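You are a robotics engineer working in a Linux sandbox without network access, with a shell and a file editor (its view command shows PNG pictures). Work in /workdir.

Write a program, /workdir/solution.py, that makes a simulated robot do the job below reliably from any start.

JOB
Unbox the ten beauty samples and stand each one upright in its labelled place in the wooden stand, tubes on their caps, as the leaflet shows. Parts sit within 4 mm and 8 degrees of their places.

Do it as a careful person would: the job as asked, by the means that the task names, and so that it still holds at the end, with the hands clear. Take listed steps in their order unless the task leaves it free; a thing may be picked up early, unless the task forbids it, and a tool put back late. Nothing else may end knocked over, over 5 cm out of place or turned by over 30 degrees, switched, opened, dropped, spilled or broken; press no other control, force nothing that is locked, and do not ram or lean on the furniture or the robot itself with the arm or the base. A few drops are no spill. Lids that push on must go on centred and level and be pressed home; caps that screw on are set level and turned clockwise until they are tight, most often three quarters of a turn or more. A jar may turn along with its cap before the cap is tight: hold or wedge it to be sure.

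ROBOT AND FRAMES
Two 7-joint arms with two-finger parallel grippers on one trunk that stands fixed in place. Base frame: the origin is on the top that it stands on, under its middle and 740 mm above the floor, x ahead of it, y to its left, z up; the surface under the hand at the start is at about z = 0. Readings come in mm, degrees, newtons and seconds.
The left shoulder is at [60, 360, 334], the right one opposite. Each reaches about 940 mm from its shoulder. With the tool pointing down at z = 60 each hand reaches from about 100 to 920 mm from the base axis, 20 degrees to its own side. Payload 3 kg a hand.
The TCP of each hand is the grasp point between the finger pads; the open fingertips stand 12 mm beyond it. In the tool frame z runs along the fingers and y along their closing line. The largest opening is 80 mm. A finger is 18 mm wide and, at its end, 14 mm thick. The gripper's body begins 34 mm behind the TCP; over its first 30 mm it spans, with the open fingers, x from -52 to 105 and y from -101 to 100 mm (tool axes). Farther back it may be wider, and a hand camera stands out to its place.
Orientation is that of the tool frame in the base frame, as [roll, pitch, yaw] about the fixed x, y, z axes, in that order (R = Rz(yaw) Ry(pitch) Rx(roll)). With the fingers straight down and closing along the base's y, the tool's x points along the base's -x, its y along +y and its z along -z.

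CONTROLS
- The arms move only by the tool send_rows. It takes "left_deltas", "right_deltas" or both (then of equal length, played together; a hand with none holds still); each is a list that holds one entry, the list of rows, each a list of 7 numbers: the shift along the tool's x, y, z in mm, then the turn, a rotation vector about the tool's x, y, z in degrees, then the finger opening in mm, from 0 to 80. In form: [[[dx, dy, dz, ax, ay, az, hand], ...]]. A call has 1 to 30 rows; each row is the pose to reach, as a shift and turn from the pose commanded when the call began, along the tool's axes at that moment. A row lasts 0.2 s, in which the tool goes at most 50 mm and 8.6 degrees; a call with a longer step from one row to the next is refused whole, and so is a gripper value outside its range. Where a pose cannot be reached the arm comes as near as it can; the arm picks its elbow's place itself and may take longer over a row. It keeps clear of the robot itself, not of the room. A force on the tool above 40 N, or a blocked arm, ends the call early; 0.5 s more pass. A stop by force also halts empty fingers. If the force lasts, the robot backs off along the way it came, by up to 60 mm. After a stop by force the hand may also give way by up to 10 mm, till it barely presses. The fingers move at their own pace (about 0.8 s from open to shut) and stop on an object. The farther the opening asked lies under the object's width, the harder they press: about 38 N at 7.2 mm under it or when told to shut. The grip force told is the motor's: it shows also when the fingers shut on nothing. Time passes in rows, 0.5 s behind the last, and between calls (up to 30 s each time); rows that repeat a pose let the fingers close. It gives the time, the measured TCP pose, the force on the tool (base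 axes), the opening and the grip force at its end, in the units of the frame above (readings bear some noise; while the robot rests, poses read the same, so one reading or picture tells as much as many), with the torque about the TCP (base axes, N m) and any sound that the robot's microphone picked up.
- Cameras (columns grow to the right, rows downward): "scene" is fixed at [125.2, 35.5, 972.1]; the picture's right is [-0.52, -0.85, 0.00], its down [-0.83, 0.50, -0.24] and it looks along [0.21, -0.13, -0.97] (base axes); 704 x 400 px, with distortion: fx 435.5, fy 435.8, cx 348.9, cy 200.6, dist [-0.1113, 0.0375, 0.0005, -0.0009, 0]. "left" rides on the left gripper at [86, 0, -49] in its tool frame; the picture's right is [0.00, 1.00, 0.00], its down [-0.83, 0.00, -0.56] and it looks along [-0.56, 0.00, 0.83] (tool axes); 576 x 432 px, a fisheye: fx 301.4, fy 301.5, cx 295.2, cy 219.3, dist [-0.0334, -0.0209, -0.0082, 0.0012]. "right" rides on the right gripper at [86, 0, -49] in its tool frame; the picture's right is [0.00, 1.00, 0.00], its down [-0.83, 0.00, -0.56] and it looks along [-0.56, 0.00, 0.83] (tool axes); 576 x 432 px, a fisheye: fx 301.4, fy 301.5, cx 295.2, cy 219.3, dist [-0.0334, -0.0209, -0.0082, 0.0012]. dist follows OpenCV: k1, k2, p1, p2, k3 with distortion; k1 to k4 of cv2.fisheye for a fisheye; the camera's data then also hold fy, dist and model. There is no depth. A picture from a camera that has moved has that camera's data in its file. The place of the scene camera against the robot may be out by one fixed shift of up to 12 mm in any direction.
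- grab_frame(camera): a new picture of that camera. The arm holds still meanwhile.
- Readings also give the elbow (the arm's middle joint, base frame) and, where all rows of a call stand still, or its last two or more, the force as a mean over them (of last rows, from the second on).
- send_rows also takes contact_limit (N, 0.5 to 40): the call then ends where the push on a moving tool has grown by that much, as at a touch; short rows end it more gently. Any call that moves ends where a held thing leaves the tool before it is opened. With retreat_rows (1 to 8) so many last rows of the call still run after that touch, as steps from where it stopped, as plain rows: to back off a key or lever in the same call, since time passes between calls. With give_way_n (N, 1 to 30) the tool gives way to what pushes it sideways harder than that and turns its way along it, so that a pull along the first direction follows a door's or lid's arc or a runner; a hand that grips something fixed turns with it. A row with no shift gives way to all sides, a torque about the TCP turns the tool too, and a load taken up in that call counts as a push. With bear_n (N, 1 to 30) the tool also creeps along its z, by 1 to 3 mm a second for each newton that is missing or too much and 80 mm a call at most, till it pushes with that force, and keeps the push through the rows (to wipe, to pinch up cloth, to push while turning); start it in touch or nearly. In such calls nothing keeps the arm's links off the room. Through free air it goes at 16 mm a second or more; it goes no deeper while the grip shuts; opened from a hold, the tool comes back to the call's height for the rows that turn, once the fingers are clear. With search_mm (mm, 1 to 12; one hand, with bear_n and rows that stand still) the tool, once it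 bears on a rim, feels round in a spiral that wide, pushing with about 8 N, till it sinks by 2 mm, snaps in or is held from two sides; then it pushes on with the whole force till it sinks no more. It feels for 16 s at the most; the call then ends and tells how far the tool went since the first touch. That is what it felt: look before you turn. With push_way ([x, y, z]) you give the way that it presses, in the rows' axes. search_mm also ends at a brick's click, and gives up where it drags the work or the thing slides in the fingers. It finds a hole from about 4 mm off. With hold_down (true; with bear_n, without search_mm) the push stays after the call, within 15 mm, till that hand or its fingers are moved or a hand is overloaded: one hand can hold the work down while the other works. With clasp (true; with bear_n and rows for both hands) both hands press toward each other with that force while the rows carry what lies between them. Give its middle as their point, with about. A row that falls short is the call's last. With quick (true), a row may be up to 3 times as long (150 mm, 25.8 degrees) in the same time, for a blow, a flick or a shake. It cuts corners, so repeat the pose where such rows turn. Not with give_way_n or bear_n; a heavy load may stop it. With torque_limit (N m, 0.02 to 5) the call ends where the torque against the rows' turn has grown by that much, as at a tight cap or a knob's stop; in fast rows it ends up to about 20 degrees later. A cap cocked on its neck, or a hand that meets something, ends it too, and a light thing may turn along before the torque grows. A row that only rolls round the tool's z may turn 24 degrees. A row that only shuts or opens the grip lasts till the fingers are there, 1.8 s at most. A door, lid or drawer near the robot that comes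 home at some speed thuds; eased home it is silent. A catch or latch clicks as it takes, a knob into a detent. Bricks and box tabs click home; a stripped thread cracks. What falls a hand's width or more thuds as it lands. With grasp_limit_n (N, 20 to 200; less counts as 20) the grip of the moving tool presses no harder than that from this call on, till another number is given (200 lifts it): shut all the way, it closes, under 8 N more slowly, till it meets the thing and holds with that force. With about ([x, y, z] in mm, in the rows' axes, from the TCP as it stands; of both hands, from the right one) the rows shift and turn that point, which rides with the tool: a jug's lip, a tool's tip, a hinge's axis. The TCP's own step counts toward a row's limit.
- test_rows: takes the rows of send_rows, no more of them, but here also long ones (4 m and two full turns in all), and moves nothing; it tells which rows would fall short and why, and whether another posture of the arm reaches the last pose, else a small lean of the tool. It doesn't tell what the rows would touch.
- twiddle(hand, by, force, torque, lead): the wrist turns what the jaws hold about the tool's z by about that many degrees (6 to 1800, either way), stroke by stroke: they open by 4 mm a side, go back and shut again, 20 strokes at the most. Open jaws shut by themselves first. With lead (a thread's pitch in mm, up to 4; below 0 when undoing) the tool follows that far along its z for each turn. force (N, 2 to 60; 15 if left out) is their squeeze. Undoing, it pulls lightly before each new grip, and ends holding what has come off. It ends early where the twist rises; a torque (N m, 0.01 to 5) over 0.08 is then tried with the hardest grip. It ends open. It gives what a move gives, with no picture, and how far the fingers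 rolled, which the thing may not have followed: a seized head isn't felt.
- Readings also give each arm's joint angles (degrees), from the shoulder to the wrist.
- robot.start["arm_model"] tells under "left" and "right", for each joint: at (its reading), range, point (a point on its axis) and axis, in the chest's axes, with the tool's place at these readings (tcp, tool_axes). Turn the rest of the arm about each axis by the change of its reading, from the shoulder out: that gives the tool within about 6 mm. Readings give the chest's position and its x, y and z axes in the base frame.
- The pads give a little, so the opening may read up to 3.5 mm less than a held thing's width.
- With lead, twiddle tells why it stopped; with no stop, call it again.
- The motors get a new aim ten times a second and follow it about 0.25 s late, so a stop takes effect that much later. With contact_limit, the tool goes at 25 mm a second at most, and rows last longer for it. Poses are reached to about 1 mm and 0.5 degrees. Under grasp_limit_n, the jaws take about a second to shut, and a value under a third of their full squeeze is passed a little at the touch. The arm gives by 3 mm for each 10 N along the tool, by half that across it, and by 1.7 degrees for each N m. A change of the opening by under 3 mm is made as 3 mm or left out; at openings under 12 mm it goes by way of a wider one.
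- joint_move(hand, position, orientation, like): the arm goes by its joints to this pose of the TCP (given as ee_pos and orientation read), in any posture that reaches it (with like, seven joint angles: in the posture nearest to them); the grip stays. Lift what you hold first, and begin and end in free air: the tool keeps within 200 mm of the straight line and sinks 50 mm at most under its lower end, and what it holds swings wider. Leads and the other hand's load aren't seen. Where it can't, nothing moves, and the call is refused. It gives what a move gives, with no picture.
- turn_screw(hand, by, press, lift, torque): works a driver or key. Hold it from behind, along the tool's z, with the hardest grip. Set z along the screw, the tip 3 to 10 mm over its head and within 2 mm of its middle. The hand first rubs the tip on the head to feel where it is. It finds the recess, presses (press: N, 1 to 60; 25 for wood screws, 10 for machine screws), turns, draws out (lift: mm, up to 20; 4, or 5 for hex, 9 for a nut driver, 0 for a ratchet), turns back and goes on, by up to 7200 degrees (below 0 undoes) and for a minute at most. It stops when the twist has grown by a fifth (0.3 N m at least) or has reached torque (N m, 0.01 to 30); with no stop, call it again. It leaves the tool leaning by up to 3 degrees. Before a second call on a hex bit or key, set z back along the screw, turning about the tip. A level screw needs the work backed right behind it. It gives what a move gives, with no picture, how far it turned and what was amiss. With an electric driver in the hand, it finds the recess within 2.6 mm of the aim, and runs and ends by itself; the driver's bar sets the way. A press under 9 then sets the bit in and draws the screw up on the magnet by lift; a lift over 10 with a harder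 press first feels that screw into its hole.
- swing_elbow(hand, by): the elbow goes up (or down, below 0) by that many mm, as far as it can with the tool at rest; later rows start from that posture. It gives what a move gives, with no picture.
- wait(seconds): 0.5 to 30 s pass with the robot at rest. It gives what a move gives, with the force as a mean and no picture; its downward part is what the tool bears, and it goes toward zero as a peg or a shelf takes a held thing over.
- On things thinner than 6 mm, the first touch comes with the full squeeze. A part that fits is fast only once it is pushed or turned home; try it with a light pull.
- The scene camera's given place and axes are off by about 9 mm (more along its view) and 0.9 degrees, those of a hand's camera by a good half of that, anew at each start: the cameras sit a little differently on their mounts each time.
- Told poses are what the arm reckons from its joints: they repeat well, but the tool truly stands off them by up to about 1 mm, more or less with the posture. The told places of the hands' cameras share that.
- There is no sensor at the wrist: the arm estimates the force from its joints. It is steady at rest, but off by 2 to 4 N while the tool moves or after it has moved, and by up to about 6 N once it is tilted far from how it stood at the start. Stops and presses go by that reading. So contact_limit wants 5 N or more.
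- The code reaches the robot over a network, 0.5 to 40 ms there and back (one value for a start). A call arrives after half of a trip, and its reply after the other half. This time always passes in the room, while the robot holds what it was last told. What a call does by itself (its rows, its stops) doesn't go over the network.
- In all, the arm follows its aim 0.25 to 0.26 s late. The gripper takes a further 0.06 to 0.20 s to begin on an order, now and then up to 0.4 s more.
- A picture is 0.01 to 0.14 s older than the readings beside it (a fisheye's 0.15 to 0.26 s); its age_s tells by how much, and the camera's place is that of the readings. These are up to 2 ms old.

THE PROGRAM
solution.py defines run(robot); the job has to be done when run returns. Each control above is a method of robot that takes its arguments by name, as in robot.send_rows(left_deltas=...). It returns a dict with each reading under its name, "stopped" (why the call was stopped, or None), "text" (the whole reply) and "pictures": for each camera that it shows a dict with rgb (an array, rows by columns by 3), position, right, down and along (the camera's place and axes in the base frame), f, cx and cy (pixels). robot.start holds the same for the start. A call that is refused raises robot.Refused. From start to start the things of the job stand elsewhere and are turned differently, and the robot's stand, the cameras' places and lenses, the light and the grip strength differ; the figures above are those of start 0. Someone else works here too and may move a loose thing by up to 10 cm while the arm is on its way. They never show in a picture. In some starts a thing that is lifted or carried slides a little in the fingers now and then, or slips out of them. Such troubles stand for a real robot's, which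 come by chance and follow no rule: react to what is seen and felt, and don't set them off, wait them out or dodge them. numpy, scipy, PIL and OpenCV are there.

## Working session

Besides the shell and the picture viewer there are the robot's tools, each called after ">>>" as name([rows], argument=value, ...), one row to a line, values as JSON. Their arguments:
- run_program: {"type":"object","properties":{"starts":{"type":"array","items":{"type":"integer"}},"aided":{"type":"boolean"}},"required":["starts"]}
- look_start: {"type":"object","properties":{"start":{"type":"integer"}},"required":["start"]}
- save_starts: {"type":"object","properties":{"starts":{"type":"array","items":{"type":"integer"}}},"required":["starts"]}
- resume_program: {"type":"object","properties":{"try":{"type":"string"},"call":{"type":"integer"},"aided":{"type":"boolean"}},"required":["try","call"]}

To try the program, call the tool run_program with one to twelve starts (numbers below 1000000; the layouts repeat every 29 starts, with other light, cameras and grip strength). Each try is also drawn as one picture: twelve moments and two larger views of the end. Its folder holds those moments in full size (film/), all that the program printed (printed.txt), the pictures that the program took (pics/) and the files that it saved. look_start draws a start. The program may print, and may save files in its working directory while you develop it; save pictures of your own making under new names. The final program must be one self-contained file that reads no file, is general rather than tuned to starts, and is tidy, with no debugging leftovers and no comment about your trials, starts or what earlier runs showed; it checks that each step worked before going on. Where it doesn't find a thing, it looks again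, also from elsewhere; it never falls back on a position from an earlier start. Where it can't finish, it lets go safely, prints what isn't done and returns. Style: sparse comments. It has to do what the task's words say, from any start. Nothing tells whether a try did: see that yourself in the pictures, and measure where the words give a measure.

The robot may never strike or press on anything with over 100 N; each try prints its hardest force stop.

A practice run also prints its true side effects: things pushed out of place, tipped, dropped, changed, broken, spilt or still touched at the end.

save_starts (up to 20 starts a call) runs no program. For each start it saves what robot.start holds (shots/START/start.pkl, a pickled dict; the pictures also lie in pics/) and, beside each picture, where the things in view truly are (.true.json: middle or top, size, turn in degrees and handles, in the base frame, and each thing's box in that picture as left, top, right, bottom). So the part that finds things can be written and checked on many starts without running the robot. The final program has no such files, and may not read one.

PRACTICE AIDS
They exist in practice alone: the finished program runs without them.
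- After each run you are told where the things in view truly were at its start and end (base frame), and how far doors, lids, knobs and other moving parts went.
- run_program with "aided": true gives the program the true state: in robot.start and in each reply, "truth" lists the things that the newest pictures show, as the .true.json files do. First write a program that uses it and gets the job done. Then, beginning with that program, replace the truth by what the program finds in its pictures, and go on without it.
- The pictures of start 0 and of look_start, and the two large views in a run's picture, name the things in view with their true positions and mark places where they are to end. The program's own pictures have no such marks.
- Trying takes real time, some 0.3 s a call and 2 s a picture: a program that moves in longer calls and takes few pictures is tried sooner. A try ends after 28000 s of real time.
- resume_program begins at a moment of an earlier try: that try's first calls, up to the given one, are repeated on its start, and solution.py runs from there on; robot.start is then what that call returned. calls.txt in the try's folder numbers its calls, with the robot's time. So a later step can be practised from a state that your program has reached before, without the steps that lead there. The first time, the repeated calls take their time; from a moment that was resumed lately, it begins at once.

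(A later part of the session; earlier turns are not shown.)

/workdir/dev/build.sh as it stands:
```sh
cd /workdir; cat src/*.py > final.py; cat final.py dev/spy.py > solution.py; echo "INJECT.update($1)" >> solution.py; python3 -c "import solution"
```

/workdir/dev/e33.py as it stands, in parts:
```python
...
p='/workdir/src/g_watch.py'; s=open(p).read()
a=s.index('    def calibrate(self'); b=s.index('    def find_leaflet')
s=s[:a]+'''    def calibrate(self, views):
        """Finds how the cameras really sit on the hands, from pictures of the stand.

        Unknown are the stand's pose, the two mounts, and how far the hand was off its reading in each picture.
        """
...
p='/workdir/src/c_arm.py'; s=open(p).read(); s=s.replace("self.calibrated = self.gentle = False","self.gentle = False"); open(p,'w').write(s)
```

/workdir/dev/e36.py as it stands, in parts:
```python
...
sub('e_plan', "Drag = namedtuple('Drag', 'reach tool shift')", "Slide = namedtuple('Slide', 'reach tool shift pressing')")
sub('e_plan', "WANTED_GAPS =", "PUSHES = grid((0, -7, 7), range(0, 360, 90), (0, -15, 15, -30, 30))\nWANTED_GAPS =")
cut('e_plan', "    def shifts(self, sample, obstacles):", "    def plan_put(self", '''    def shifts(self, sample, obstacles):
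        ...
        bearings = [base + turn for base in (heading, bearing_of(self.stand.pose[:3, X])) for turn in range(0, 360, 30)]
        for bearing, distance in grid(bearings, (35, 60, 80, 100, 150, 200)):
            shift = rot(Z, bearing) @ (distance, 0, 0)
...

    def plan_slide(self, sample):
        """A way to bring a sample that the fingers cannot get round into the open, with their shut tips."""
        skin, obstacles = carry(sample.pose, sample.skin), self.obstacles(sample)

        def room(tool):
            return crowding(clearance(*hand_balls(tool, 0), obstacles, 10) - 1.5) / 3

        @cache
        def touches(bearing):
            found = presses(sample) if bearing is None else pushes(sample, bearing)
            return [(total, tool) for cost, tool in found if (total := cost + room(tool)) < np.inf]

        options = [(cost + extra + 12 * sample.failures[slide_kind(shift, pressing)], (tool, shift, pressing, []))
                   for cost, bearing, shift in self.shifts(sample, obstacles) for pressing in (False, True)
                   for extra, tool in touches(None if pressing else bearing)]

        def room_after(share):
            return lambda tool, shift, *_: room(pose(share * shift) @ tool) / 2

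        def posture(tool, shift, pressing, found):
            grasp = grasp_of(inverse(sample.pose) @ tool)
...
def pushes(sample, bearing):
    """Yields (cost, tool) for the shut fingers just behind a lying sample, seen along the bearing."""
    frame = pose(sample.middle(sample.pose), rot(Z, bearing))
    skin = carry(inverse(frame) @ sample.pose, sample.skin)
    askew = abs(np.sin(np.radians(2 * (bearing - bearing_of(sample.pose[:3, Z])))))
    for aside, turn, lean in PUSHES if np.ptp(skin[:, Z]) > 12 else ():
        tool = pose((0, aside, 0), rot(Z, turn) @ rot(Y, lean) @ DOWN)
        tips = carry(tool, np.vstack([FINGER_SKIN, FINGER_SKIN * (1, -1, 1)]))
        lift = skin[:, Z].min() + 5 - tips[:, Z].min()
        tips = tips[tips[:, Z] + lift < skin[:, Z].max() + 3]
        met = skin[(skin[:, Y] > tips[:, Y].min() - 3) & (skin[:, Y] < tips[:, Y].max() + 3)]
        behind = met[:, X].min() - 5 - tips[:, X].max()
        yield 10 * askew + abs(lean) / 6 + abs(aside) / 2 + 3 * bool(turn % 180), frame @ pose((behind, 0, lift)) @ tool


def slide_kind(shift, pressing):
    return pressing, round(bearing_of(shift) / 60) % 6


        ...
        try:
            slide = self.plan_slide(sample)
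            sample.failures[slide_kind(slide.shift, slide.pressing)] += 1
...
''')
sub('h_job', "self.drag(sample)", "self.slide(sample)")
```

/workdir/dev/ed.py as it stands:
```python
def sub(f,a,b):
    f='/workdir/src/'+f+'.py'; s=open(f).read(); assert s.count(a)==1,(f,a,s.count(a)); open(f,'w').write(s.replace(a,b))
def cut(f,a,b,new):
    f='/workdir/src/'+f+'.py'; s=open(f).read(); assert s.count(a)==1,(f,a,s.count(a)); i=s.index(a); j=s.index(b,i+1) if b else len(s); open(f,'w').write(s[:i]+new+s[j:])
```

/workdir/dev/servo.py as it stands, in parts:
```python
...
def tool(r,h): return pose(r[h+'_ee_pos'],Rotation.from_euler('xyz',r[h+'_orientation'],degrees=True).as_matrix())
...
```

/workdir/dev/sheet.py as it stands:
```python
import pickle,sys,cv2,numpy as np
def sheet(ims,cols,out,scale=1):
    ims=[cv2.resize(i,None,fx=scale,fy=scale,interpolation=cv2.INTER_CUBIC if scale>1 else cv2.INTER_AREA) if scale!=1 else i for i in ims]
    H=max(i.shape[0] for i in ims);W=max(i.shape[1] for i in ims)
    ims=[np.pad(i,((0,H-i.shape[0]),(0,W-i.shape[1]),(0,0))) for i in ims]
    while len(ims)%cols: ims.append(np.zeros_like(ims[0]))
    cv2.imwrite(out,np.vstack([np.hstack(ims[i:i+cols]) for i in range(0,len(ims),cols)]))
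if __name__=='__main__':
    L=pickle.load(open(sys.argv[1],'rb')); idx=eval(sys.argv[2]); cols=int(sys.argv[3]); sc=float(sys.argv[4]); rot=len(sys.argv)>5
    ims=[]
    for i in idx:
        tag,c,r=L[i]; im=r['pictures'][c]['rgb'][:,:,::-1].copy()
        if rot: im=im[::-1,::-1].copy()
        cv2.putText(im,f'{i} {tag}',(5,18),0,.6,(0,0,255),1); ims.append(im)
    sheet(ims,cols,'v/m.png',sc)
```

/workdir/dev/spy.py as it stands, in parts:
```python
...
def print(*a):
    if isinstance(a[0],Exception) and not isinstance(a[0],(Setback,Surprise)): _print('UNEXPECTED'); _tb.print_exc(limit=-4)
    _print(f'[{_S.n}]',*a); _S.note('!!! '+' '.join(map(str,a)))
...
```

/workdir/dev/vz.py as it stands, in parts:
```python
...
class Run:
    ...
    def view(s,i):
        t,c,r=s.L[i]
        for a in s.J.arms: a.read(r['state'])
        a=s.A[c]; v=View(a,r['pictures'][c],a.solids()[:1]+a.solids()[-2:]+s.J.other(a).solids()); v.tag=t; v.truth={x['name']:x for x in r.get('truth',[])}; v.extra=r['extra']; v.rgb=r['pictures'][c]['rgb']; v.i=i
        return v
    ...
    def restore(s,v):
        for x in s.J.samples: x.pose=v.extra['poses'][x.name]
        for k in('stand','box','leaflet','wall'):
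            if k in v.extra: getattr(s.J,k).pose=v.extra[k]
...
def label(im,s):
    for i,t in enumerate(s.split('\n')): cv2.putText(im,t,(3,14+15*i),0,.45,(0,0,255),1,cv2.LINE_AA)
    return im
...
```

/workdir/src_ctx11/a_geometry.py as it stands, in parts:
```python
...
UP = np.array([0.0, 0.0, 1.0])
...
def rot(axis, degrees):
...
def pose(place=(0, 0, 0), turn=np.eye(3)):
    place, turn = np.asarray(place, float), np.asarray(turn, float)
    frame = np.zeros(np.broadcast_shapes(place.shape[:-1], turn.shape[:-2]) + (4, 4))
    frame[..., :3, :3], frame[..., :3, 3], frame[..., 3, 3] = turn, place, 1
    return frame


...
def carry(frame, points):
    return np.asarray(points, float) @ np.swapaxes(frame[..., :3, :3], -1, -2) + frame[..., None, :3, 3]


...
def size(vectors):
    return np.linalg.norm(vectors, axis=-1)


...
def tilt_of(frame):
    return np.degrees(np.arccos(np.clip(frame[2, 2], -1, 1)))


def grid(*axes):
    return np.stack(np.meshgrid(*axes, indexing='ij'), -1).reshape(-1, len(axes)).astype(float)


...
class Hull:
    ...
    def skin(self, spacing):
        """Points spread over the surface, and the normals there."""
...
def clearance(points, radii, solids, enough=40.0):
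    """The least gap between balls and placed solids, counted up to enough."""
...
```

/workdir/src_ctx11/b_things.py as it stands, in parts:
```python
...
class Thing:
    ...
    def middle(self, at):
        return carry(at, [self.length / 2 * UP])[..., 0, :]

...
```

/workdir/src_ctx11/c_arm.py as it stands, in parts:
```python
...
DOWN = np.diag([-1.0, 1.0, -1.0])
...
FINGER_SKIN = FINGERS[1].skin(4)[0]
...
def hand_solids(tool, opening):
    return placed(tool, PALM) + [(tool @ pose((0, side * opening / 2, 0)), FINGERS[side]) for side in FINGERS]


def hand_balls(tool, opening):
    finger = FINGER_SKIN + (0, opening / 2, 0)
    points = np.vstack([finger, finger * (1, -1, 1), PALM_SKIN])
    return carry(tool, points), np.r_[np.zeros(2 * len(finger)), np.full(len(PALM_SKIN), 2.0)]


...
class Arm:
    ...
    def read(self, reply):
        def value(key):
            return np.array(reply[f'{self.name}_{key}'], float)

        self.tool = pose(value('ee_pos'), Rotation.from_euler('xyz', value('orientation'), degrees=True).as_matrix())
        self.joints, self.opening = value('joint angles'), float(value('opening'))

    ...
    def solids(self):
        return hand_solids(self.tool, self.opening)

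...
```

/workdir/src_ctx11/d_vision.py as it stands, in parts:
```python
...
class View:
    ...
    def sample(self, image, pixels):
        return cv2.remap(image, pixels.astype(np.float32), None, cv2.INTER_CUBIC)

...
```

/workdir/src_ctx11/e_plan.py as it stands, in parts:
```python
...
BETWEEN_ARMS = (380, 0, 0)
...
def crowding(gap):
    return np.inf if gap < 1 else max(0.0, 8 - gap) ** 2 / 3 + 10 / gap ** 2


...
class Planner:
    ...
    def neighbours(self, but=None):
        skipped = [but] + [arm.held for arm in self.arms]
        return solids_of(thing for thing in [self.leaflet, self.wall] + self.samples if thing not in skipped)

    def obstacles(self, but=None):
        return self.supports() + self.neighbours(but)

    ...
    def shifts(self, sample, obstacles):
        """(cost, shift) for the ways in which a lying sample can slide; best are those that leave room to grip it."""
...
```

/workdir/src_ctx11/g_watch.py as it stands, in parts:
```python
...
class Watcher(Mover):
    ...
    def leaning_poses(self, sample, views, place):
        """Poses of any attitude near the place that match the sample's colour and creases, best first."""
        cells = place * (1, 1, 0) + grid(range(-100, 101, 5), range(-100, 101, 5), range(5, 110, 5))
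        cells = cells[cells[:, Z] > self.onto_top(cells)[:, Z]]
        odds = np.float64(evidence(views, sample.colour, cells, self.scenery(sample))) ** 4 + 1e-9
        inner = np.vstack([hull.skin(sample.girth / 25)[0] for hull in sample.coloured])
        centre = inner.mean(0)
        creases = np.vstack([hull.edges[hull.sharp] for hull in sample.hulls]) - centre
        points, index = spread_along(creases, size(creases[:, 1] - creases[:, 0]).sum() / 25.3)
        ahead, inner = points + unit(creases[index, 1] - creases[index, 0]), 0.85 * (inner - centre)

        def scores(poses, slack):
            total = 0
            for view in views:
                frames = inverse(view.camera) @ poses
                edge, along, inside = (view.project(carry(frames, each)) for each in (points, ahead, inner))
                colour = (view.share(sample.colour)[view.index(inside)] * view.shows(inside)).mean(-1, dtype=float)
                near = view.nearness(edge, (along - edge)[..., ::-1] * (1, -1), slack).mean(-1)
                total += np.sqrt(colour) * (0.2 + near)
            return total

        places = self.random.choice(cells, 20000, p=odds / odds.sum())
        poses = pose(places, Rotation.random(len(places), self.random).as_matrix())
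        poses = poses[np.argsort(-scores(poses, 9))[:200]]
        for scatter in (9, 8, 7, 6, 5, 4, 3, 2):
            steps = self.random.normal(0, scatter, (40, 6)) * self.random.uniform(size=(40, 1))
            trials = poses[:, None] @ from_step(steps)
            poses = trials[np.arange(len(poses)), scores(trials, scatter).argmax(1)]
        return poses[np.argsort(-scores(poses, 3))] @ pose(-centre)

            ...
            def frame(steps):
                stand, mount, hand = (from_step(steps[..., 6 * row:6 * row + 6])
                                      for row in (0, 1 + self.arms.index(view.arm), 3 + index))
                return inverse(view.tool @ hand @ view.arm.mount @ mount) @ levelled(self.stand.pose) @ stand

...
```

```bash
cd /workdir; sed -i 's/Slide/Shove/g; s/plan_slide/plan_shove/g; s/slide_kind/shove_kind/g; s/def slide/def shove/; s/self\.slide(/self.shove(/; s/slide = self/shove = self/; s/slide\.\(shift\|pressing\|reach\|tool\)/shove.\1/g' dev/e36.py; cat >> dev/e36.py <<'EOF'
sub('a_geometry', '''def levelled(frame):
    return pose(frame[:3, 3] * (1, 1, 0), rot(Z, np.degrees(np.arctan2(frame[Y, X], frame[X, X]))))''', '''def bearing_of(vector):
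    return np.degrees(np.arctan2(vector[Y], vector[X]))


def levelled(frame):
    return pose(frame[:3, 3] * (1, 1, 0), rot(Z, bearing_of(frame[:, X])))''')
sub('e_plan', "np.degrees(np.arctan2(holder.tool[Y, Y], holder.tool[X, Y]))", "bearing_of(holder.tool[:, Y])")
EOF
cd dev; ./py e36.py; cd ..; cat dev/spy.py; grep -n "shove\|Shove" src/*.py
```

```text
import pickle as _pk, traceback as _tb, time as _tm, sys as _sys
_KEYS=dict(zip([s.name for s in make_samples()],['large','small','shampoo','mask','hand cream','polish','vial','lipstick','balm','serum']),stand='sample stand',box='july')
def _who(k=2,n=9):
    f=_sys._getframe(k); out=[]
    while f and len(out)<n:
        if f.f_code.co_name not in('<genexpr>','<listcomp>','run','call','<module>','__enter__','attempt','advance','bring','rows','glide','_fit','_run'): out.append(f.f_code.co_name)
        if f.f_code.co_name=='run': break
        f=f.f_back
    return '<'.join(out)
class _Spy:
    def __init__(s,r):
        s.r=r; s.start=r.start; s.Refused=r.Refused; s.log=[]; s.calls=[]; s.last=r.start; s.txt=open('trace.txt','w'); s.n=0; s.job=None; s.truth={}; s.refused=0; s.forces=0
    def note(s,t): s.txt.write(t+'\n'); s.txt.flush()
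    def __getattr__(s,name):
        def call(**kw):
            s.n+=1; who=_who(1)
            try: r=getattr(s.r,name)(**kw)
            except s.Refused as e:
                s.n-=1; s.refused+=1; s.note(f"  REFUSED {who} {kw.get('hand')} {np.round(kw.get('like',0))} {str(e)[:150]}"); raise
            st={k:v for k,v in r.items() if k not in('pictures','truth','text')}
            if name=='grab_frame':
                J=s.job; a=[a for a in J.arms if a.name==kw['camera']][0]
                r2={k:v for k,v in r.items() if k!='text'}; r2['state']={k:v for k,v in s.last.items() if k not in('pictures','truth','text')}; r2['call']=s.n
                r2['extra']=dict(hold=a.hold,held=a.held and a.held.name,holds={b.name:(b.held and b.held.name,b.hold) for b in J.arms},stand=J.stand.pose,box=J.box.pose,leaflet=J.leaflet.pose,wall=J.wall.pose,poses={x.name:x.pose for x in J.samples},last={x.name:x.last_pose for x in J.samples},done={x.name:x.done for x in J.samples},mounts=[b.mount for b in J.arms])
                s.truth={t['name']:t for t in r.get('truth',[])}
                s.log.append((who.replace('snap<',''),kw['camera'],r2)); s.note(f'{s.n} PIC {len(s.log)-1} {kw["camera"][0]} {who}')
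            elif name!='test_rows':
                s.last=r; h=kw.get('hand') or ('left' if 'left_deltas' in kw else 'right')
                odd={k:v for k,v in st.items() if k not in s.start and 'mean' not in k and 'allow' not in k and 'stopped' not in k and 'so far' not in k}
                stop=str(r['stopped'] or '').replace('the force on the tool changed by as much as was asked','CONTACT')
                line=f"{s.n} t{r['t']} {name[:4]} {h[0]} {who} p{np.round(r[h+'_ee_pos'],1)} q{np.round(r[h+'_joint angles']).astype(int)} F{r[h+'_force']} op{r[h+'_opening']} {stop} {odd or ''}"
                s.note(line); ('search_mm' in kw) and s.note('    TEXT '+r['text'].replace('\n',' | ')[:420]); s.calls.append((s.n,name,kw,st))
                if (r['stopped'] or odd) and not ('lower' in who and 'CONTACT' in stop and 'heard' not in odd): print(s.n,who,stop[:70].replace('stopped in ',''),str(odd or '')[:70])
            return r
        return call
_S=None
_fit0=Watcher.fit
def _fit(self,thing,views,guess,spread,pivot=None,rounds=4):
    m=_fit0(self,thing,views,guess,spread,pivot,rounds); who=_who(2,3)
    if 'review' in who and (m.seen<50 or m.edges>0.68): return m
    t=[t for n,t in _S.truth.items() if _KEYS[thing.name] in n and 'leaflet' not in n]
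    e=f" err{thing.middle(m.pose)-t[0]['centre']} tilt{tilt_of(m.pose):.0f}/{t[0]['tilt']}" if t else ''
    _S.note(f"    fit {who} {thing.name} v{len(views)} e{m.edges:.2f} c{m.colour:.2f} s{m.spill:.2f} n{m.seen} {m.steps} at{thing.middle(m.pose)}{e}")
    return m
Watcher.fit=_fit
def _wrap(name):
    f=getattr(Job,name)
    def call(self,*a):
        t=_tm.time(); r=f(self,*a)
        if name=='plan_put' and 'plan_take' in _who(1): return r
        def d(x):
            if isinstance(x,Reach): return f"{x.arm.name[0]}{np.array(x.grasp)}"
            if isinstance(x,Put): return f"{d(x.reach)} drop {x.drop}"
            if isinstance(x,Drag): return f'{x.reach.arm.name} {x.tool[:3,3]} {x.shift}'
            if isinstance(x,Meeting): return str(np.array(x.grasp))
            return str(getattr(x,'name',x if x is None or isinstance(x,(float,bool,np.bool_)) else ''))[:14]
        _S.note(f"  == {name} {d(a[0])} -> {d(r)} {_tm.time()-t:.1f}s"); return r
    setattr(Job,name,call)
for _n in ('plan_drag','plan_take','plan_put','plan_meeting','plan_rest','insert'): _wrap(_n)
_print=print
def print(*a):
    if isinstance(a[0],Exception) and not isinstance(a[0],(Setback,Surprise)): _print('UNEXPECTED'); _tb.print_exc(limit=-4)
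    _print(f'[{_S.n}]',*a); _S.note('!!! '+' '.join(map(str,a)))
INJECT={}
_rng=np.random.default_rng(1); _did=set()
_ins=Job.insert
def _insert(self,arm,goal,drop):
    if INJECT.get('offset') and not arm.held.thin and ('o',arm.held.name) not in _did:
        _did.add(('o',arm.held.name)); a=_rng.uniform(0,6.28); d=INJECT['offset']*np.array([np.cos(a),np.sin(a),0]); _S.note(f'INJ offset {d}'); goal=pose(d)@goal; arm.glide(raised(goal,HOLE_DEPTH+4),pace=5)
    return _ins(self,arm,goal,drop)
Job.insert=_insert
_trav=Job.travel
def _travel(self,arm,goal):
    s=arm.held
    if s and self.samples.index(s) in INJECT.get('drop',()) and ('d',s.name) not in _did and size(arm.tool[:3,3]-arm.tool_at(goal)[:3,3])>60:
        _did.add(('d',s.name)); q=self.route(arm,goal)[0]; arm.swing(arm.joints+_rng.uniform(.15,1)*(q-arm.joints)); print('INJ drop',s.name,arm.tool[:3,3])
        arm.set_fingers(min(80,arm.opening+12)); arm.set_fingers(0); self.check_grip(arm)
    return _trav(self,arm,goal)
Job.travel=_travel
_rise=Job.rise
def _rise2(self,arm):
    s=arm.held
    if s and self.samples.index(s) in INJECT.get('drop',()) and ('d',s.name) not in _did and _rng.uniform()<INJECT.get('lift',0.7):
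        _did.add(('d',s.name)); h=_rng.uniform(*INJECT.get('h',(40,140))); g=raised(arm.aim,h); arm.rows(arm.line(arm.aim,raised(arm.aim,25),7)+arm.line(raised(arm.aim,25),g,30)); print('INJ drop at lift',s.name,round(h))
        arm.rows([pose(_rng.normal(0,INJECT.get('kick',12),3)*(1,1,0)+20*UP)@arm.aim@from_step(np.r_[0,0,0,_rng.normal(0,3,3).clip(-4,4)])]*2,[min(80,arm.opening+8)]*2); arm.set_fingers(min(80,arm.opening+12)); arm.set_fingers(0); self.check_grip(arm)
    return _rise(self,arm)
Job.rise=_rise2
class _Enough(BaseException): pass
_bring=Job.bring
def _bring2(self,sample):
    if self.samples.index(sample) in INJECT.get('skip',()): return
    _bring(self,sample)
    if self.samples.index(sample)==INJECT.get('upto'): print('UPTO',[x.done for x in self.samples]); raise _Enough
Job.bring=_bring2
def run(robot):
    global _rng,_S
    _rng=np.random.default_rng(int(abs(robot.start['pictures']['scene']['position'][0])*100))
    if 'pick' in INJECT: INJECT['drop']=set(_rng.choice(INJECT['from'],INJECT['pick'],replace=False))
    np.set_printoptions(precision=1,suppress=True,linewidth=200)
    _S=s=_Spy(robot); t0=_tm.time()
    try: s.job=Job(s); s.job.run()
    except _Enough: pass
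    except Exception: _tb.print_exc(limit=-5)
    finally:
        _pk.dump(s.log,open('log.pkl','wb')); _pk.dump((robot.start,s.calls),open('calls.pkl','wb')); print('real',round(_tm.time()-t0),'cpu',round(_tm.process_time()),'pics',len(s.log),'t',s.last['t'],'refused',s.refused,'MB',__import__('resource').getrusage(0).ru_maxrss//1000)
src/e_plan.py:9:Shove = namedtuple('Shove', 'reach tool shift pressing')
src/e_plan.py:113:def shove_kind(shift, pressing):
src/e_plan.py:412:    def plan_shove(self, sample):
src/e_plan.py:424:        options = [(cost + extra + 12 * sample.failures[shove_kind(shift, pressing)], (tool, shift, pressing, []))
src/e_plan.py:437:                found.append((cost, Shove(Reach(arm, grasp, *postures), tool, shift, pressing)))
src/h_job.py:35:    def shove(self, sample):
src/h_job.py:38:            shove = self.plan_shove(sample)
src/h_job.py:39:            sample.failures[shove_kind(shove.shift, shove.pressing)] += 1
src/h_job.py:40:            with self.trying(sample, shove.reach) as arm:
src/h_job.py:42:                self.go(arm, raised(shove.tool, 12 * shove.pressing), pace=8, contact_limit=8)
src/h_job.py:44:                if shove.pressing:
src/h_job.py:45:                    arm.glide(raised(shove.tool, -5), pace=2, contact_limit=6)
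src/h_job.py:48:                arm.rows(arm.line(arm.aim, pose(shove.shift) @ arm.aim, 3), **limits)
src/h_job.py:174:            self.shove(sample)
```

```bash
cd /workdir; sed -i "s/isinstance(x,Drag): return f'{x.reach.arm.name} {x.tool\[:3,3\]} {x.shift}'/isinstance(x,Shove): return f'{x.reach.arm.name} {x.tool[:3,3]} {x.shift} press={x.pressing} tilt{180-tilt_of(x.tool):.0f}'/; s/'plan_drag'/'plan_shove'/" dev/spy.py; sh dev/build.sh; cat dev/vz.py | head -60; grep -l "plan_drag" runs/*/trace.txt; grep -c "plan_drag" runs/*/trace.txt | grep -v ":0"
```

```text
import sys,pickle,time,copy; sys.path.insert(0,'/workdir/dev')
from mock import *
from sheet import sheet
np.set_printoptions(precision=2,suppress=True,linewidth=220)
import os
ns=load(*sorted(f[:-3] for f in os.listdir('/workdir/src') if f.endswith('.py') and f[0] in os.environ.get('PARTS','abcdefg'))); globals().update(ns)
class Run:
    def __init__(s,name,cal=True):
        s.name=name; s.L=pickle.load(open(f'/workdir/runs/{name}/log.pkl','rb')); s.start,s.calls=pickle.load(open(f'/workdir/runs/{name}/calls.pkl','rb'))
        s.J=Watcher(s); s.A={a.name:a for a in s.J.arms}
        f=f'/workdir/v/mount_{name}.pkl'
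        if cal and os.path.exists(f):
            for a,m in zip(s.J.arms,pickle.load(open(f,'rb'))): a.mount=m
        elif cal and 'mounts' in s.L[-1][2]['extra']:
            for a,m in zip(s.J.arms,s.L[-1][2]['extra']['mounts']): a.mount=m
        for a in s.J.arms: s.view([c for t,c,r in s.L].index(a.name))
    def view(s,i):
        t,c,r=s.L[i]
        for a in s.J.arms: a.read(r['state'])
        a=s.A[c]; v=View(a,r['pictures'][c],a.solids()[:1]+a.solids()[-2:]+s.J.other(a).solids()); v.tag=t; v.truth={x['name']:x for x in r.get('truth',[])}; v.extra=r['extra']; v.rgb=r['pictures'][c]['rgb']; v.i=i
        return v
    def true(s,views,x):
        k={'stand':'sample stand','box':'july','leaflet':'leaflet'}.get(x.name) or KEYS[s.J.samples.index(x)]
        for v in views:
            for n,t in v.truth.items():
                if k in n and ('leaflet' in n)==(k=='leaflet'): return t
    def restore(s,v):
        for x in s.J.samples: x.pose=v.extra['poses'][x.name]
        for k in('stand','box','leaflet','wall'):
            if k in v.extra: getattr(s.J,k).pose=v.extra[k]
    def world(s,v):
        s.restore(v)
        T={n:t for n,t in v.truth.items()}
        for n,t in T.items():
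            if n=='sample stand': s.J.stand.pose=tpose(ns,t)
            elif 'july' in n: s.J.box.pose=tpose(ns,t)
            for k,x in zip(KEYS,s.J.samples):
                if k in n and 'leaflet' not in n and (x.pose is None or t['tilt']<3): x.pose=tpose(ns,t)
        if v.extra['held']:
            x=[x for x in s.J.samples if x.name==v.extra['held']][0]; x.pose=v.tool@inverse(v.extra['hold'])
    def blockers(s,v,thing):
        return v.blockers+[q for x in s.J.samples+[s.J.stand,s.J.box] if x is not thing for q in x.solids()]
def draw(im,sg,steps,sc,col=(0,0,255),count=400):
    o,_=sg.outline(steps,count)
    for p,c in zip(sg.pixels(o.points,steps),o.contour): cv2.circle(im,tuple(((p+.5)*sc*8-4).astype(int)),8 if sc>1.5 else 4,col if c else (255,255,0),-1,cv2.LINE_AA,3)
def big(v,sc,gain=1): return cv2.convertScaleAbs(cv2.resize(v.rgb[:,:,::-1],None,fx=sc,fy=sc,interpolation=cv2.INTER_CUBIC),alpha=gain)
RUNS=['012_start28','012_start15','012_start27','012_start20','011_start15','011_start28','010_start2']
def crop(v,sg,steps,H=420,W=300,gain=1.3,over=True):
    uv=sg.pixels(sg.thing.corners,steps); c=(uv.min(0)+uv.max(0))/2; sc=min(W/(np.ptp(uv[:,0])+24),H/(np.ptp(uv[:,1])+24),6)
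    M=np.array([[-sc,0,W/2+sc*c[0]],[0,-sc,H/2+sc*c[1]]]); im=cv2.warpAffine(v.rgb[:,:,::-1],M,(W,H),flags=cv2.INTER_CUBIC)
    im=(255*(im/255.*gain).clip(0,1)**.8).astype(np.uint8)
    if over:
        o,_=sg.outline(steps,160)
        for p,k in zip(sg.pixels(o.points,steps),o.contour): cv2.circle(im,tuple(((M[:,:2]@p+M[:,2])*8).astype(int)),7,(0,255,0) if k else (255,255,0),-1,cv2.LINE_AA,3)
    return im
def label(im,s):
    for i,t in enumerate(s.split('\n')): cv2.putText(im,t,(3,14+15*i),0,.45,(0,0,255),1,cv2.LINE_AA)
    return im
def at(R,v,x,P): return Sighting(v,x,lambda p:inverse(v.camera)@P,R.blockers(v,x))
def show(R,v,x,P,text='',**k): return label(crop(v,at(R,v,x,P),np.zeros(6),**k),f'{v.i} {v.tag}\n{text}')
runs/019_start147/trace.txt
runs/019_start151/trace.txt
runs/019_start154/trace.txt
runs/024_start248/trace.txt
runs/024_start252/trace.txt
runs/025_start266/trace.txt
runs/026_start266/trace.txt
runs/026_start269/trace.txt
runs/038_start326/trace.txt
runs/019_start147/trace.txt:1
runs/019_start151/trace.txt:1
runs/019_start154/trace.txt:12
runs/024_start248/trace.txt:1
runs/024_start252/trace.txt:2
runs/025_start266/trace.txt:2
runs/026_start266/trace.txt:11
runs/026_start269/trace.txt:1
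runs/038_start326/trace.txt:13
```

```bash
cd /workdir; cat > dev/t80.py <<'EOF'
from vz import *
import re,gc
ims=[]
for name in ['019_start147','019_start151','019_start154','024_start248','024_start252','025_start266','026_start266','026_start269','038_start326']:
    lines=open(f'runs/{name}/trace.txt').read().split('\n'); R=Run(name); J=R.J; last=None
    for k,l in enumerate(lines):
        if '== plan_drag' in l:
            x=[s for s in J.samples if s.name in l][0]
            i=next((int(m.group(1)) for q in lines[k:] if (m:=re.match(r'\d+ PIC (\d+) . snap<drag',q))),None)
            if i is None: continue
            v=R.view(i); R.restore(v)
            if x.pose is None: continue
            if last is not None and size(x.middle(x.pose)-last)<14: continue
            last=x.middle(x.pose); t=time.time(); out=[]
            x.failures.clear()
            for n in range(2):
                try:
                    s=J.plan_shove(x); x.failures[shove_kind(s.shift,s.pressing)]+=1
                    out.append(f"{'press' if s.pressing else 'PUSH'} {s.shift[:2].round()} lean{180-tilt_of(s.tool):.0f}")
                    if n==0: s0=s
                except Setback as e: out.append(str(e))
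            print(name,i,x.name,last.round(),'axis',round(bearing_of(x.pose[:3,Z])),out,f'{(time.time()-t)/2:.1f}s',flush=True)
            im=np.full((380,380,3),255,np.uint8)
            def px(p): return np.int32(np.c_[190-(p[:,1]-last[1])*.9,190-(p[:,0]-last[0])*.9])
            for at_,h in J.stand.solids()+J.box.solids()+J.neighbours(x)[2:]: cv2.polylines(im,[cv2.convexHull(px(carry(at_,h.corners)))],1,(90,90,90))
            cv2.polylines(im,[cv2.convexHull(px(carry(x.pose,x.corners)))],1,(0,0,255)); cv2.polylines(im,[cv2.convexHull(px(carry(pose(s0.shift)@x.pose,x.corners)))],1,(0,180,0))
            for at_,h in hand_solids(s0.tool,0)[:1]+hand_solids(s0.tool,0)[-2:]: cv2.polylines(im,[cv2.convexHull(px(carry(at_,h.corners)))],1,(255,0,0))
            ims.append(label(im,f'{name} {i}\n{out[0]}'))
    del R,J; gc.collect()
while len(ims)%5: ims.append(ims[0]*0)
cv2.imwrite('v/a.png',np.vstack([np.hstack(ims[i:i+5]) for i in range(0,len(ims),5)]))
EOF
dev/py dev/t80.py
```

```text
019_start147 26 small sachet [443. -78.  40.] axis 102 ['press [ 17. -30.] lean0', 'press [35. -0.] lean8'] 1.8s
019_start151 68 scent vial [ 279. -191.   16.] axis -128 ['press [-87.  50.] lean8', 'press [ -5. -35.] lean8'] 4.5s
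019_start154 91 small sachet [449.  10.  27.] axis -155 ['press [ 3. 35.] lean0', 'press [-0. 35.] lean0'] 1.8s
024_start248 51 mask tube [196. 147.  10.] axis -98 ['press [-30. -52.] lean0', 'press [-30.  52.] lean8'] 8.9s
024_start252 75 scent vial [448. 329.  10.] axis -2 ['press [19. 30.] lean0', 'press [-16.  31.] lean0'] 3.3s
025_start266 40 shampoo can [453. 123.  16.] axis -93 ['press [ 11. 200.] lean8', 'press [ -0. 200.] lean0'] 1.8s
025_start266 45 shampoo can [461.  90.  15.] axis -93 ['press [ 10. 200.] lean16', 'press [ -0. 200.] lean16'] 2.0s
026_start266 80 lipstick [327. -49.  10.] axis 6 ['press [-35.  -0.] lean30', 'press [35.  4.] lean16'] 2.2s
026_start266 83 lipstick [294. -40.   9.] axis 6 ['press [35.  0.] lean8', 'press [-60.  -6.] lean30'] 2.2s
026_start266 89 lipstick [336. -40.   8.] axis 6 ['press [-35.  -4.] lean16', 'press [35.  0.] lean16'] 1.8s
026_start266 112 lipstick [370. -41.   9.] axis 6 ['press [-35.  -0.] lean16', 'press [35.  0.] lean16'] 1.6s
026_start266 115 lipstick [335. -40.   9.] axis 6 ['press [-35.  -4.] lean16', 'press [35.  0.] lean16'] 1.6s
026_start266 118 lipstick [370. -40.   9.] axis 6 ['press [-35.  -0.] lean16', 'press [35.  0.] lean16'] 1.6s
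026_start266 121 lipstick [335. -40.   9.] axis 6 ['press [-35.  -4.] lean16', 'press [35.  0.] lean16'] 1.8s
026_start266 127 lipstick [370. -40.   9.] axis 6 ['press [-35.  -0.] lean16', 'press [35.  0.] lean16'] 1.8s
026_start266 130 lipstick [335. -38.  10.] axis 6 ['press [-35.  -4.] lean16', 'press [35.  0.] lean16'] 1.9s
026_start266 133 lipstick [301. -47.  10.] axis 6 ['press [35.  4.] lean16', 'press [-149.  -15.] lean30'] 1.9s
026_start269 73 nail polish [639. 308.  14.] axis 66 ['press [-49. -35.] lean8', 'press [-60.  -6.] lean8'] 2.2s
038_start326 50 hand cream [301.  95.  36.] axis 8 ['press [  5. -35.] lean0', 'press [ -0. -35.] lean0'] 2.2s
038_start326 86 serum carton [293. 125.  35.] axis 0 ['press [17. 30.] lean0', 'press [-0. 35.] lean0'] 2.7s
038_start326 101 hand cream [303.  98.  32.] axis 0 ['press [ 18. -30.] lean0', 'press [ 52. -30.] lean0'] 2.5s
038_start326 113 serum carton [302. 138.  34.] axis 3 ['press [17. 30.] lean0', 'press [-0. 35.] lean0'] 3.4s
```

View /workdir/v/a.png

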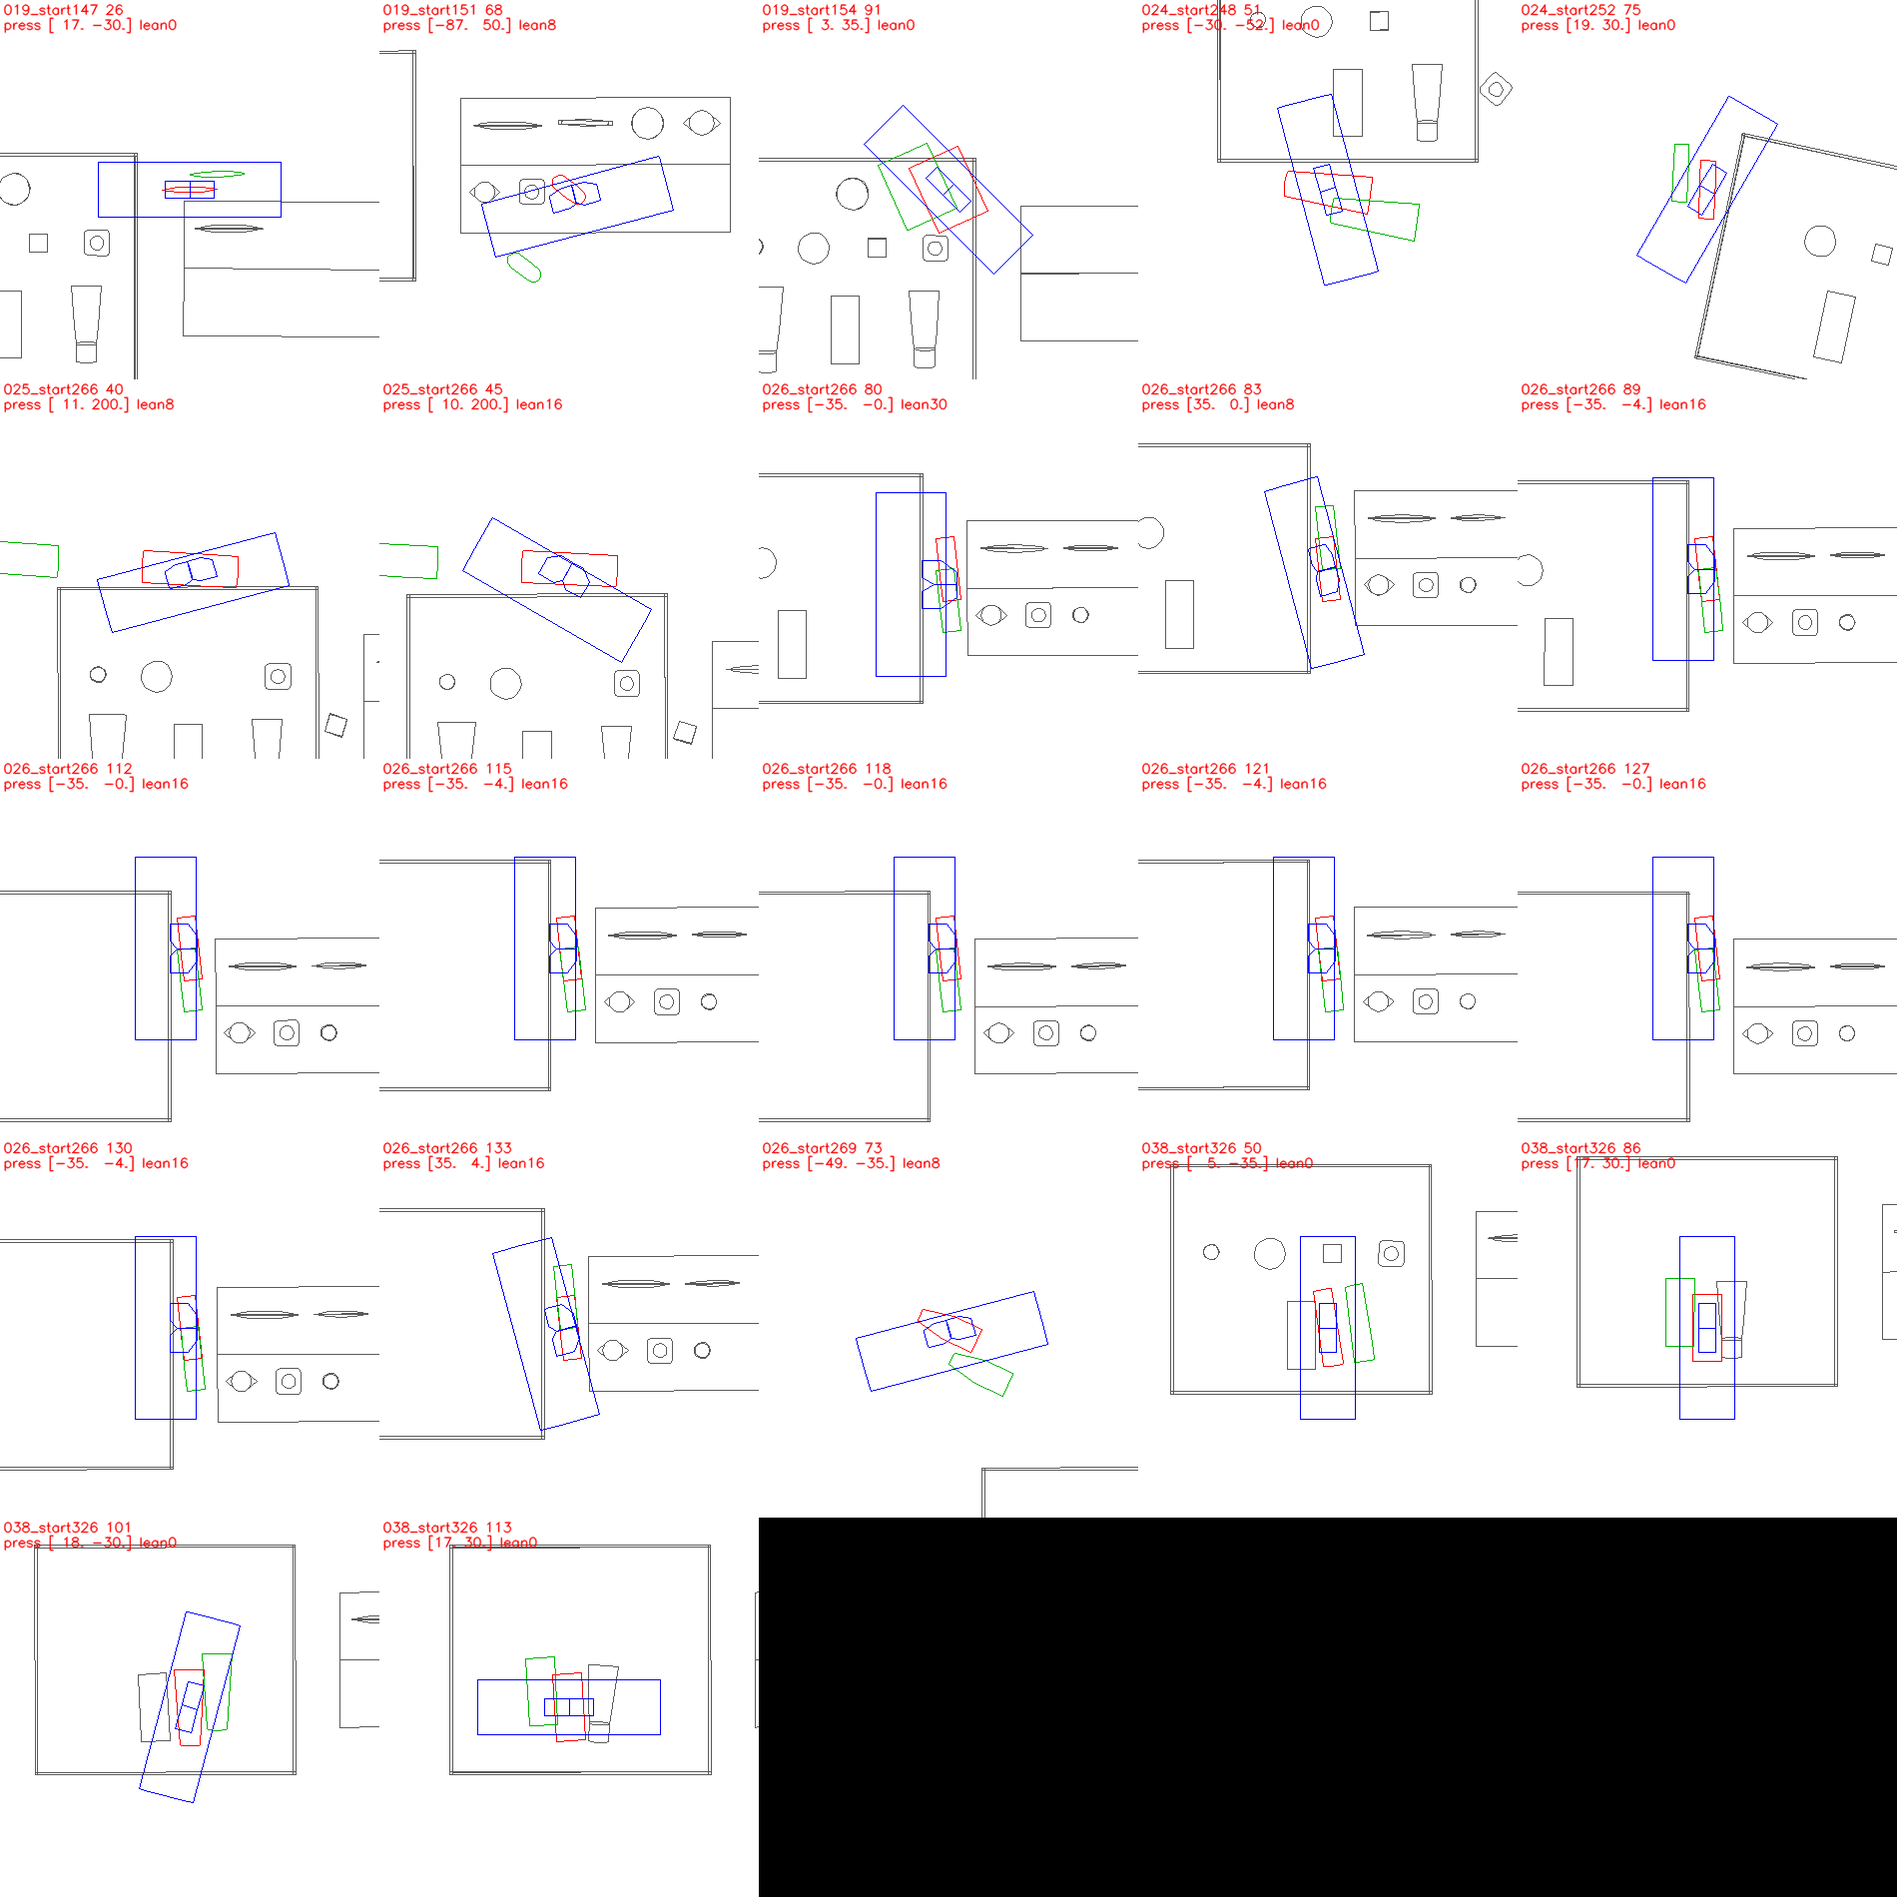

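```bash
cd /workdir; cat > dev/t81.py <<'EOF'
from vz import *
for name,i,nm in [('038_start326',50,'hand cream'),('038_start326',86,'serum carton'),('026_start266',89,'lipstick'),('024_start252',75,'scent vial'),('025_start266',40,'shampoo can')]:
    R=Run(name); J=R.J; v=R.view(i); R.restore(v); x=[s for s in J.samples if s.name==nm][0]
    obs=J.obstacles(x); print(name,nm,'low',carry(x.pose,x.skin)[:,2].min().round(1))
    sh=sorted(J.shifts(x,obs),key=lambda s:s[0]); seen=set()
    for c,b,s in sh:
        if round(b) in seen: continue
        seen.add(round(b))
        P=[(round(e+crowding(g-1.5)/3,1),round(g,1)) for e,t in pushes(x,b) for g in [clearance(*hand_balls(t,0),obs,10)]]
        print('  ',round(c,1),round(b)%360,size(s).round(),min(P),max(g for _,g in P))
        if len(seen)>9: break
EOF
dev/py dev/t81.py | sed 's/np.float64//g'
```

```text
038_start326 hand cream low 23.6
   4.6 278 35.0 ((inf), (-14.1)) -8.1
   4.7 270 35.0 ((inf), (-10.7)) -8.2
   10.0 248 35.0 ((inf), (-11.3)) -7.0
   10.3 300 35.0 ((inf), (-10.0)) -8.5
   12.3 240 35.0 ((inf), (-9.9)) -6.0
   14.2 188 150.0 ((inf), (-10.0)) 1.9
   14.3 180 150.0 ((inf), (-11.9)) -0.2
   15.7 308 60.0 ((inf), (-10.0)) -8.6
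   17.5 218 200.0 ((25.7), (2.6)) 2.6
   17.7 210 200.0 ((20.2), (3.8)) 3.8
038_start326 serum carton low 25.0
   6.4 60 35.0 ((inf), (-9.5)) -4.5
   6.4 90 35.0 ((inf), (-9.6)) -5.8
   8.0 30 60.0 ((inf), (-6.0)) 1.8
   14.7 180 150.0 ((5.0), (5.1)) 5.1
   15.2 120 35.0 ((inf), (-7.0)) -0.6
   17.3 0 100.0 ((inf), (-5.9)) 2.2
   21.4 150 150.0 ((21.3), (2.9)) 3.4
   24.7 270 200.0 ((2.3), (5.2)) 5.2
026_start266 lipstick low -2.1
   22.5 186 200.0 ((inf), (-44.2)) -1.4
   29.8 180 200.0 ((inf), (-44.3)) 1.9
   32.3 0 35.0 ((inf), (-16.0)) -0.6
   34.1 6 35.0 ((inf), (-16.0)) -0.6
   34.8 336 35.0 ((inf), (-15.7)) -8.2
024_start252 scent vial low 1.1
   10.0 28 35.0 ((inf), (-13.6)) -9.9
   10.0 30 35.0 ((inf), (-13.6)) -9.9
   10.1 120 35.0 ((inf), (-13.6)) -10.0
   10.1 118 35.0 ((inf), (-13.6)) -10.0
   10.2 58 35.0 ((inf), (-16.2)) -10.0
   10.2 60 35.0 ((inf), (-15.5)) -10.0
   10.2 90 35.0 ((inf), (-13.7)) -5.0
   10.2 88 35.0 ((inf), (-13.7)) -4.4
   12.1 148 60.0 ((inf), (-43.1)) -1.4
   13.0 0 80.0 ((8.8), (6.1)) 6.1
025_start266 shampoo can low -3.7
   25.9 87 200.0 ((inf), (-83.5)) -3.4
   31.0 90 200.0 ((inf), (-86.9)) -5.1
   37.0 270 35.0 ((inf), (-28.9)) 1.3
   37.5 267 35.0 ((inf), (-35.2)) 1.3
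```

```bash
cd /workdir; cat > dev/e37.py <<'EOF'
from ed import *
sub('e_plan', "PUSHES = grid((0, -7, 7), range(0, 360, 90), (0, -15, 15, -30, 30))", "PUSHES = grid((0.35, 0.7), (0, -7, 7), range(0, 360, 90), (0, -10, 10, -20, 20, -30, 30))")
cut('e_plan', "    for aside, turn, lean in PUSHES if", "def shove_kind", '''    low, thickness = skin[:, Z].min(), np.ptp(skin[:, Z])
    for height, aside, turn, lean in PUSHES if thickness > 12 else ():
        tool = pose((0, aside, 0), rot(Z, turn) @ rot(Y, lean) @ DOWN)
        tips = carry(tool, np.vstack([FINGER_SKIN, FINGER_SKIN * (1, -1, 1)]))
        lift = low + min(height * thickness, 20) - tips[:, Z].min()
        tips = tips[tips[:, Z] + lift < low + thickness + 3]
        met = skin[(skin[:, Y] > tips[:, Y].min() - 3) & (skin[:, Y] < tips[:, Y].max() + 3)]
        behind = met[:, X].min() - 5 - tips[:, X].max()
        cost = 10 * askew + 4 * height + abs(lean) / 6 + abs(aside) / 2 + 2 * bool(turn % 180)
        yield cost, frame @ pose((behind, 0, lift)) @ tool


''')
cut('e_plan', "        for bearing, distance in grid(bearings", "    def plan_shove", '''        keel = carry(sample.pose, np.outer(np.arange(6, sample.length - 5, 3), UP))
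        keel[:, Z] = (keel[:, Z] + skin[:, Z].min()) / 2
        for bearing, distance in grid(bearings, (35, 60, 80, 100, 150, 200)):
            shift = rot(Z, bearing) @ (distance, 0, 0)
            gaps = [clearance(skin + share * shift, 0, beside, 25) for share in np.linspace(0, 1, 9)]
            track = np.vstack([keel + share * shift for share in np.linspace(0, 1, 25)])
            if min(gaps) > min(gaps[0], 2) - 3 and clearance(track, 0, beside) > clearance(keel, 0, beside, 6) - 2:
                room = max(clearance(points + shift, radii, obstacles, 8) for points, radii in hands)
                far = distance / 15 + size(middle + shift - BETWEEN_ARMS) / 60
                yield min(crowding(room), 40) + (25 - gaps[-1]) / 2 + far, bearing, shift

''')
EOF
cd dev; ./py e37.py; cd ..; grep -n "def clearance" -A14 src/a_geometry.py; dev/py dev/t80.py
```

```text
197:def clearance(points, radii, solids, enough=40.0):
198-    """The least gap between balls and placed solids, counted up to enough."""
199-    gap = enough
200-    if solids:
201-        radii = np.broadcast_to(radii, len(points))
202-        low, high = points.min(0) - radii.max(), points.max(0) + radii.max()
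203-        for frame, hull in solids:
204-            turn, place = frame[:3, :3], frame[:3, 3]
205-            middle, half = turn @ hull.middle + place, abs(turn) @ hull.half + max(gap, 0)
206-            if (middle + half > low).all() and (middle - half < high).all():
207-                near = np.flatnonzero(abs(points[:, Z] - middle[Z]) - radii < half[Z])
208-                for axis in (X, Y):
209-                    near = near[abs(points[near, axis] - middle[axis]) - radii[near] < half[axis]]
210-                if len(near):
211-                    gap = min(gap, (hull.distance((points[near] - place) @ turn) - radii[near]).min())
019_start147 26 small sachet [443. -78.  40.] axis 102 ['press [ 17. -30.] lean0', 'press [35. -0.] lean8'] 3.0s
019_start151 68 scent vial [ 279. -191.   16.] axis -128 ['press [-87.  50.] lean8', 'press [-87.  50.] lean8'] 8.6s
019_start154 91 small sachet [449.  10.  27.] axis -155 ['press [-0. 35.] lean0', 'press [-0. 35.] lean0'] 1.7s
024_start248 51 mask tube [196. 147.  10.] axis -98 ['press [-30. -52.] lean0', 'press [-30.  52.] lean8'] 10.8s
024_start252 75 scent vial [448. 329.  10.] axis -2 ['PUSH [80. -3.] lean0', 'press [19. 30.] lean0'] 4.1s
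025_start266 40 shampoo can [453. 123.  16.] axis -93 ['press [ 11. 200.] lean8', 'press [ -0. 200.] lean0'] 2.0s
025_start266 45 shampoo can [461.  90.  15.] axis -93 ['press [ 10. 200.] lean16', 'press [ -0. 200.] lean16'] 2.3s
026_start266 80 lipstick [327. -49.  10.] axis 6 ['press [-149.  -15.] lean30', 'press [-149.  -15.] lean30'] 2.1s
026_start266 83 lipstick [294. -40.   9.] axis 6 ['PUSH [35.  3.] lean30', 'press [35.  0.] lean8'] 2.4s
026_start266 89 lipstick [336. -40.   8.] axis 6 ['press [-35.  -4.] lean16', 'press [35.  0.] lean16'] 2.2s
026_start266 112 lipstick [370. -41.   9.] axis 6 ['press [-35.  -0.] lean16', 'press [35.  0.] lean16'] 2.3s
026_start266 115 lipstick [335. -40.   9.] axis 6 ['PUSH [35.  4.] lean30', 'press [-35.  -4.] lean16'] 2.1s
026_start266 118 lipstick [370. -40.   9.] axis 6 ['press [-35.  -0.] lean16', 'PUSH [35.  4.] lean10'] 2.1s
026_start266 121 lipstick [335. -40.   9.] axis 6 ['PUSH [35.  4.] lean30', 'press [-35.  -4.] lean16'] 2.0s
026_start266 127 lipstick [370. -40.   9.] axis 6 ['press [-35.  -0.] lean16', 'PUSH [35.  4.] lean10'] 2.0s
026_start266 130 lipstick [335. -38.  10.] axis 6 ['PUSH [35.  4.] lean30', 'press [-35.  -4.] lean16'] 2.5s
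026_start266 133 lipstick [301. -47.  10.] axis 6 ['press [-149.  -15.] lean30', 'press [-149.  -15.] lean30'] 2.4s
026_start269 73 nail polish [639. 308.  14.] axis 66 ['PUSH [-55.  25.] lean30', 'press [-49. -35.] lean8'] 3.6s
038_start326 50 hand cream [301.  95.  36.] axis 8 ['press [  5. -35.] lean0', 'press [ -0. -35.] lean0'] 2.6s
038_start326 86 serum carton [293. 125.  35.] axis 0 ['press [17. 30.] lean0', 'press [-0. 35.] lean0'] 2.8s
038_start326 101 hand cream [303.  98.  32.] axis 0 ['PUSH [100.   0.] lean0', 'press [ 18. -30.] lean0'] 2.8s
038_start326 113 serum carton [302. 138.  34.] axis 3 ['PUSH [100.   5.] lean0', 'press [17. 30.] lean0'] 4.0s
```

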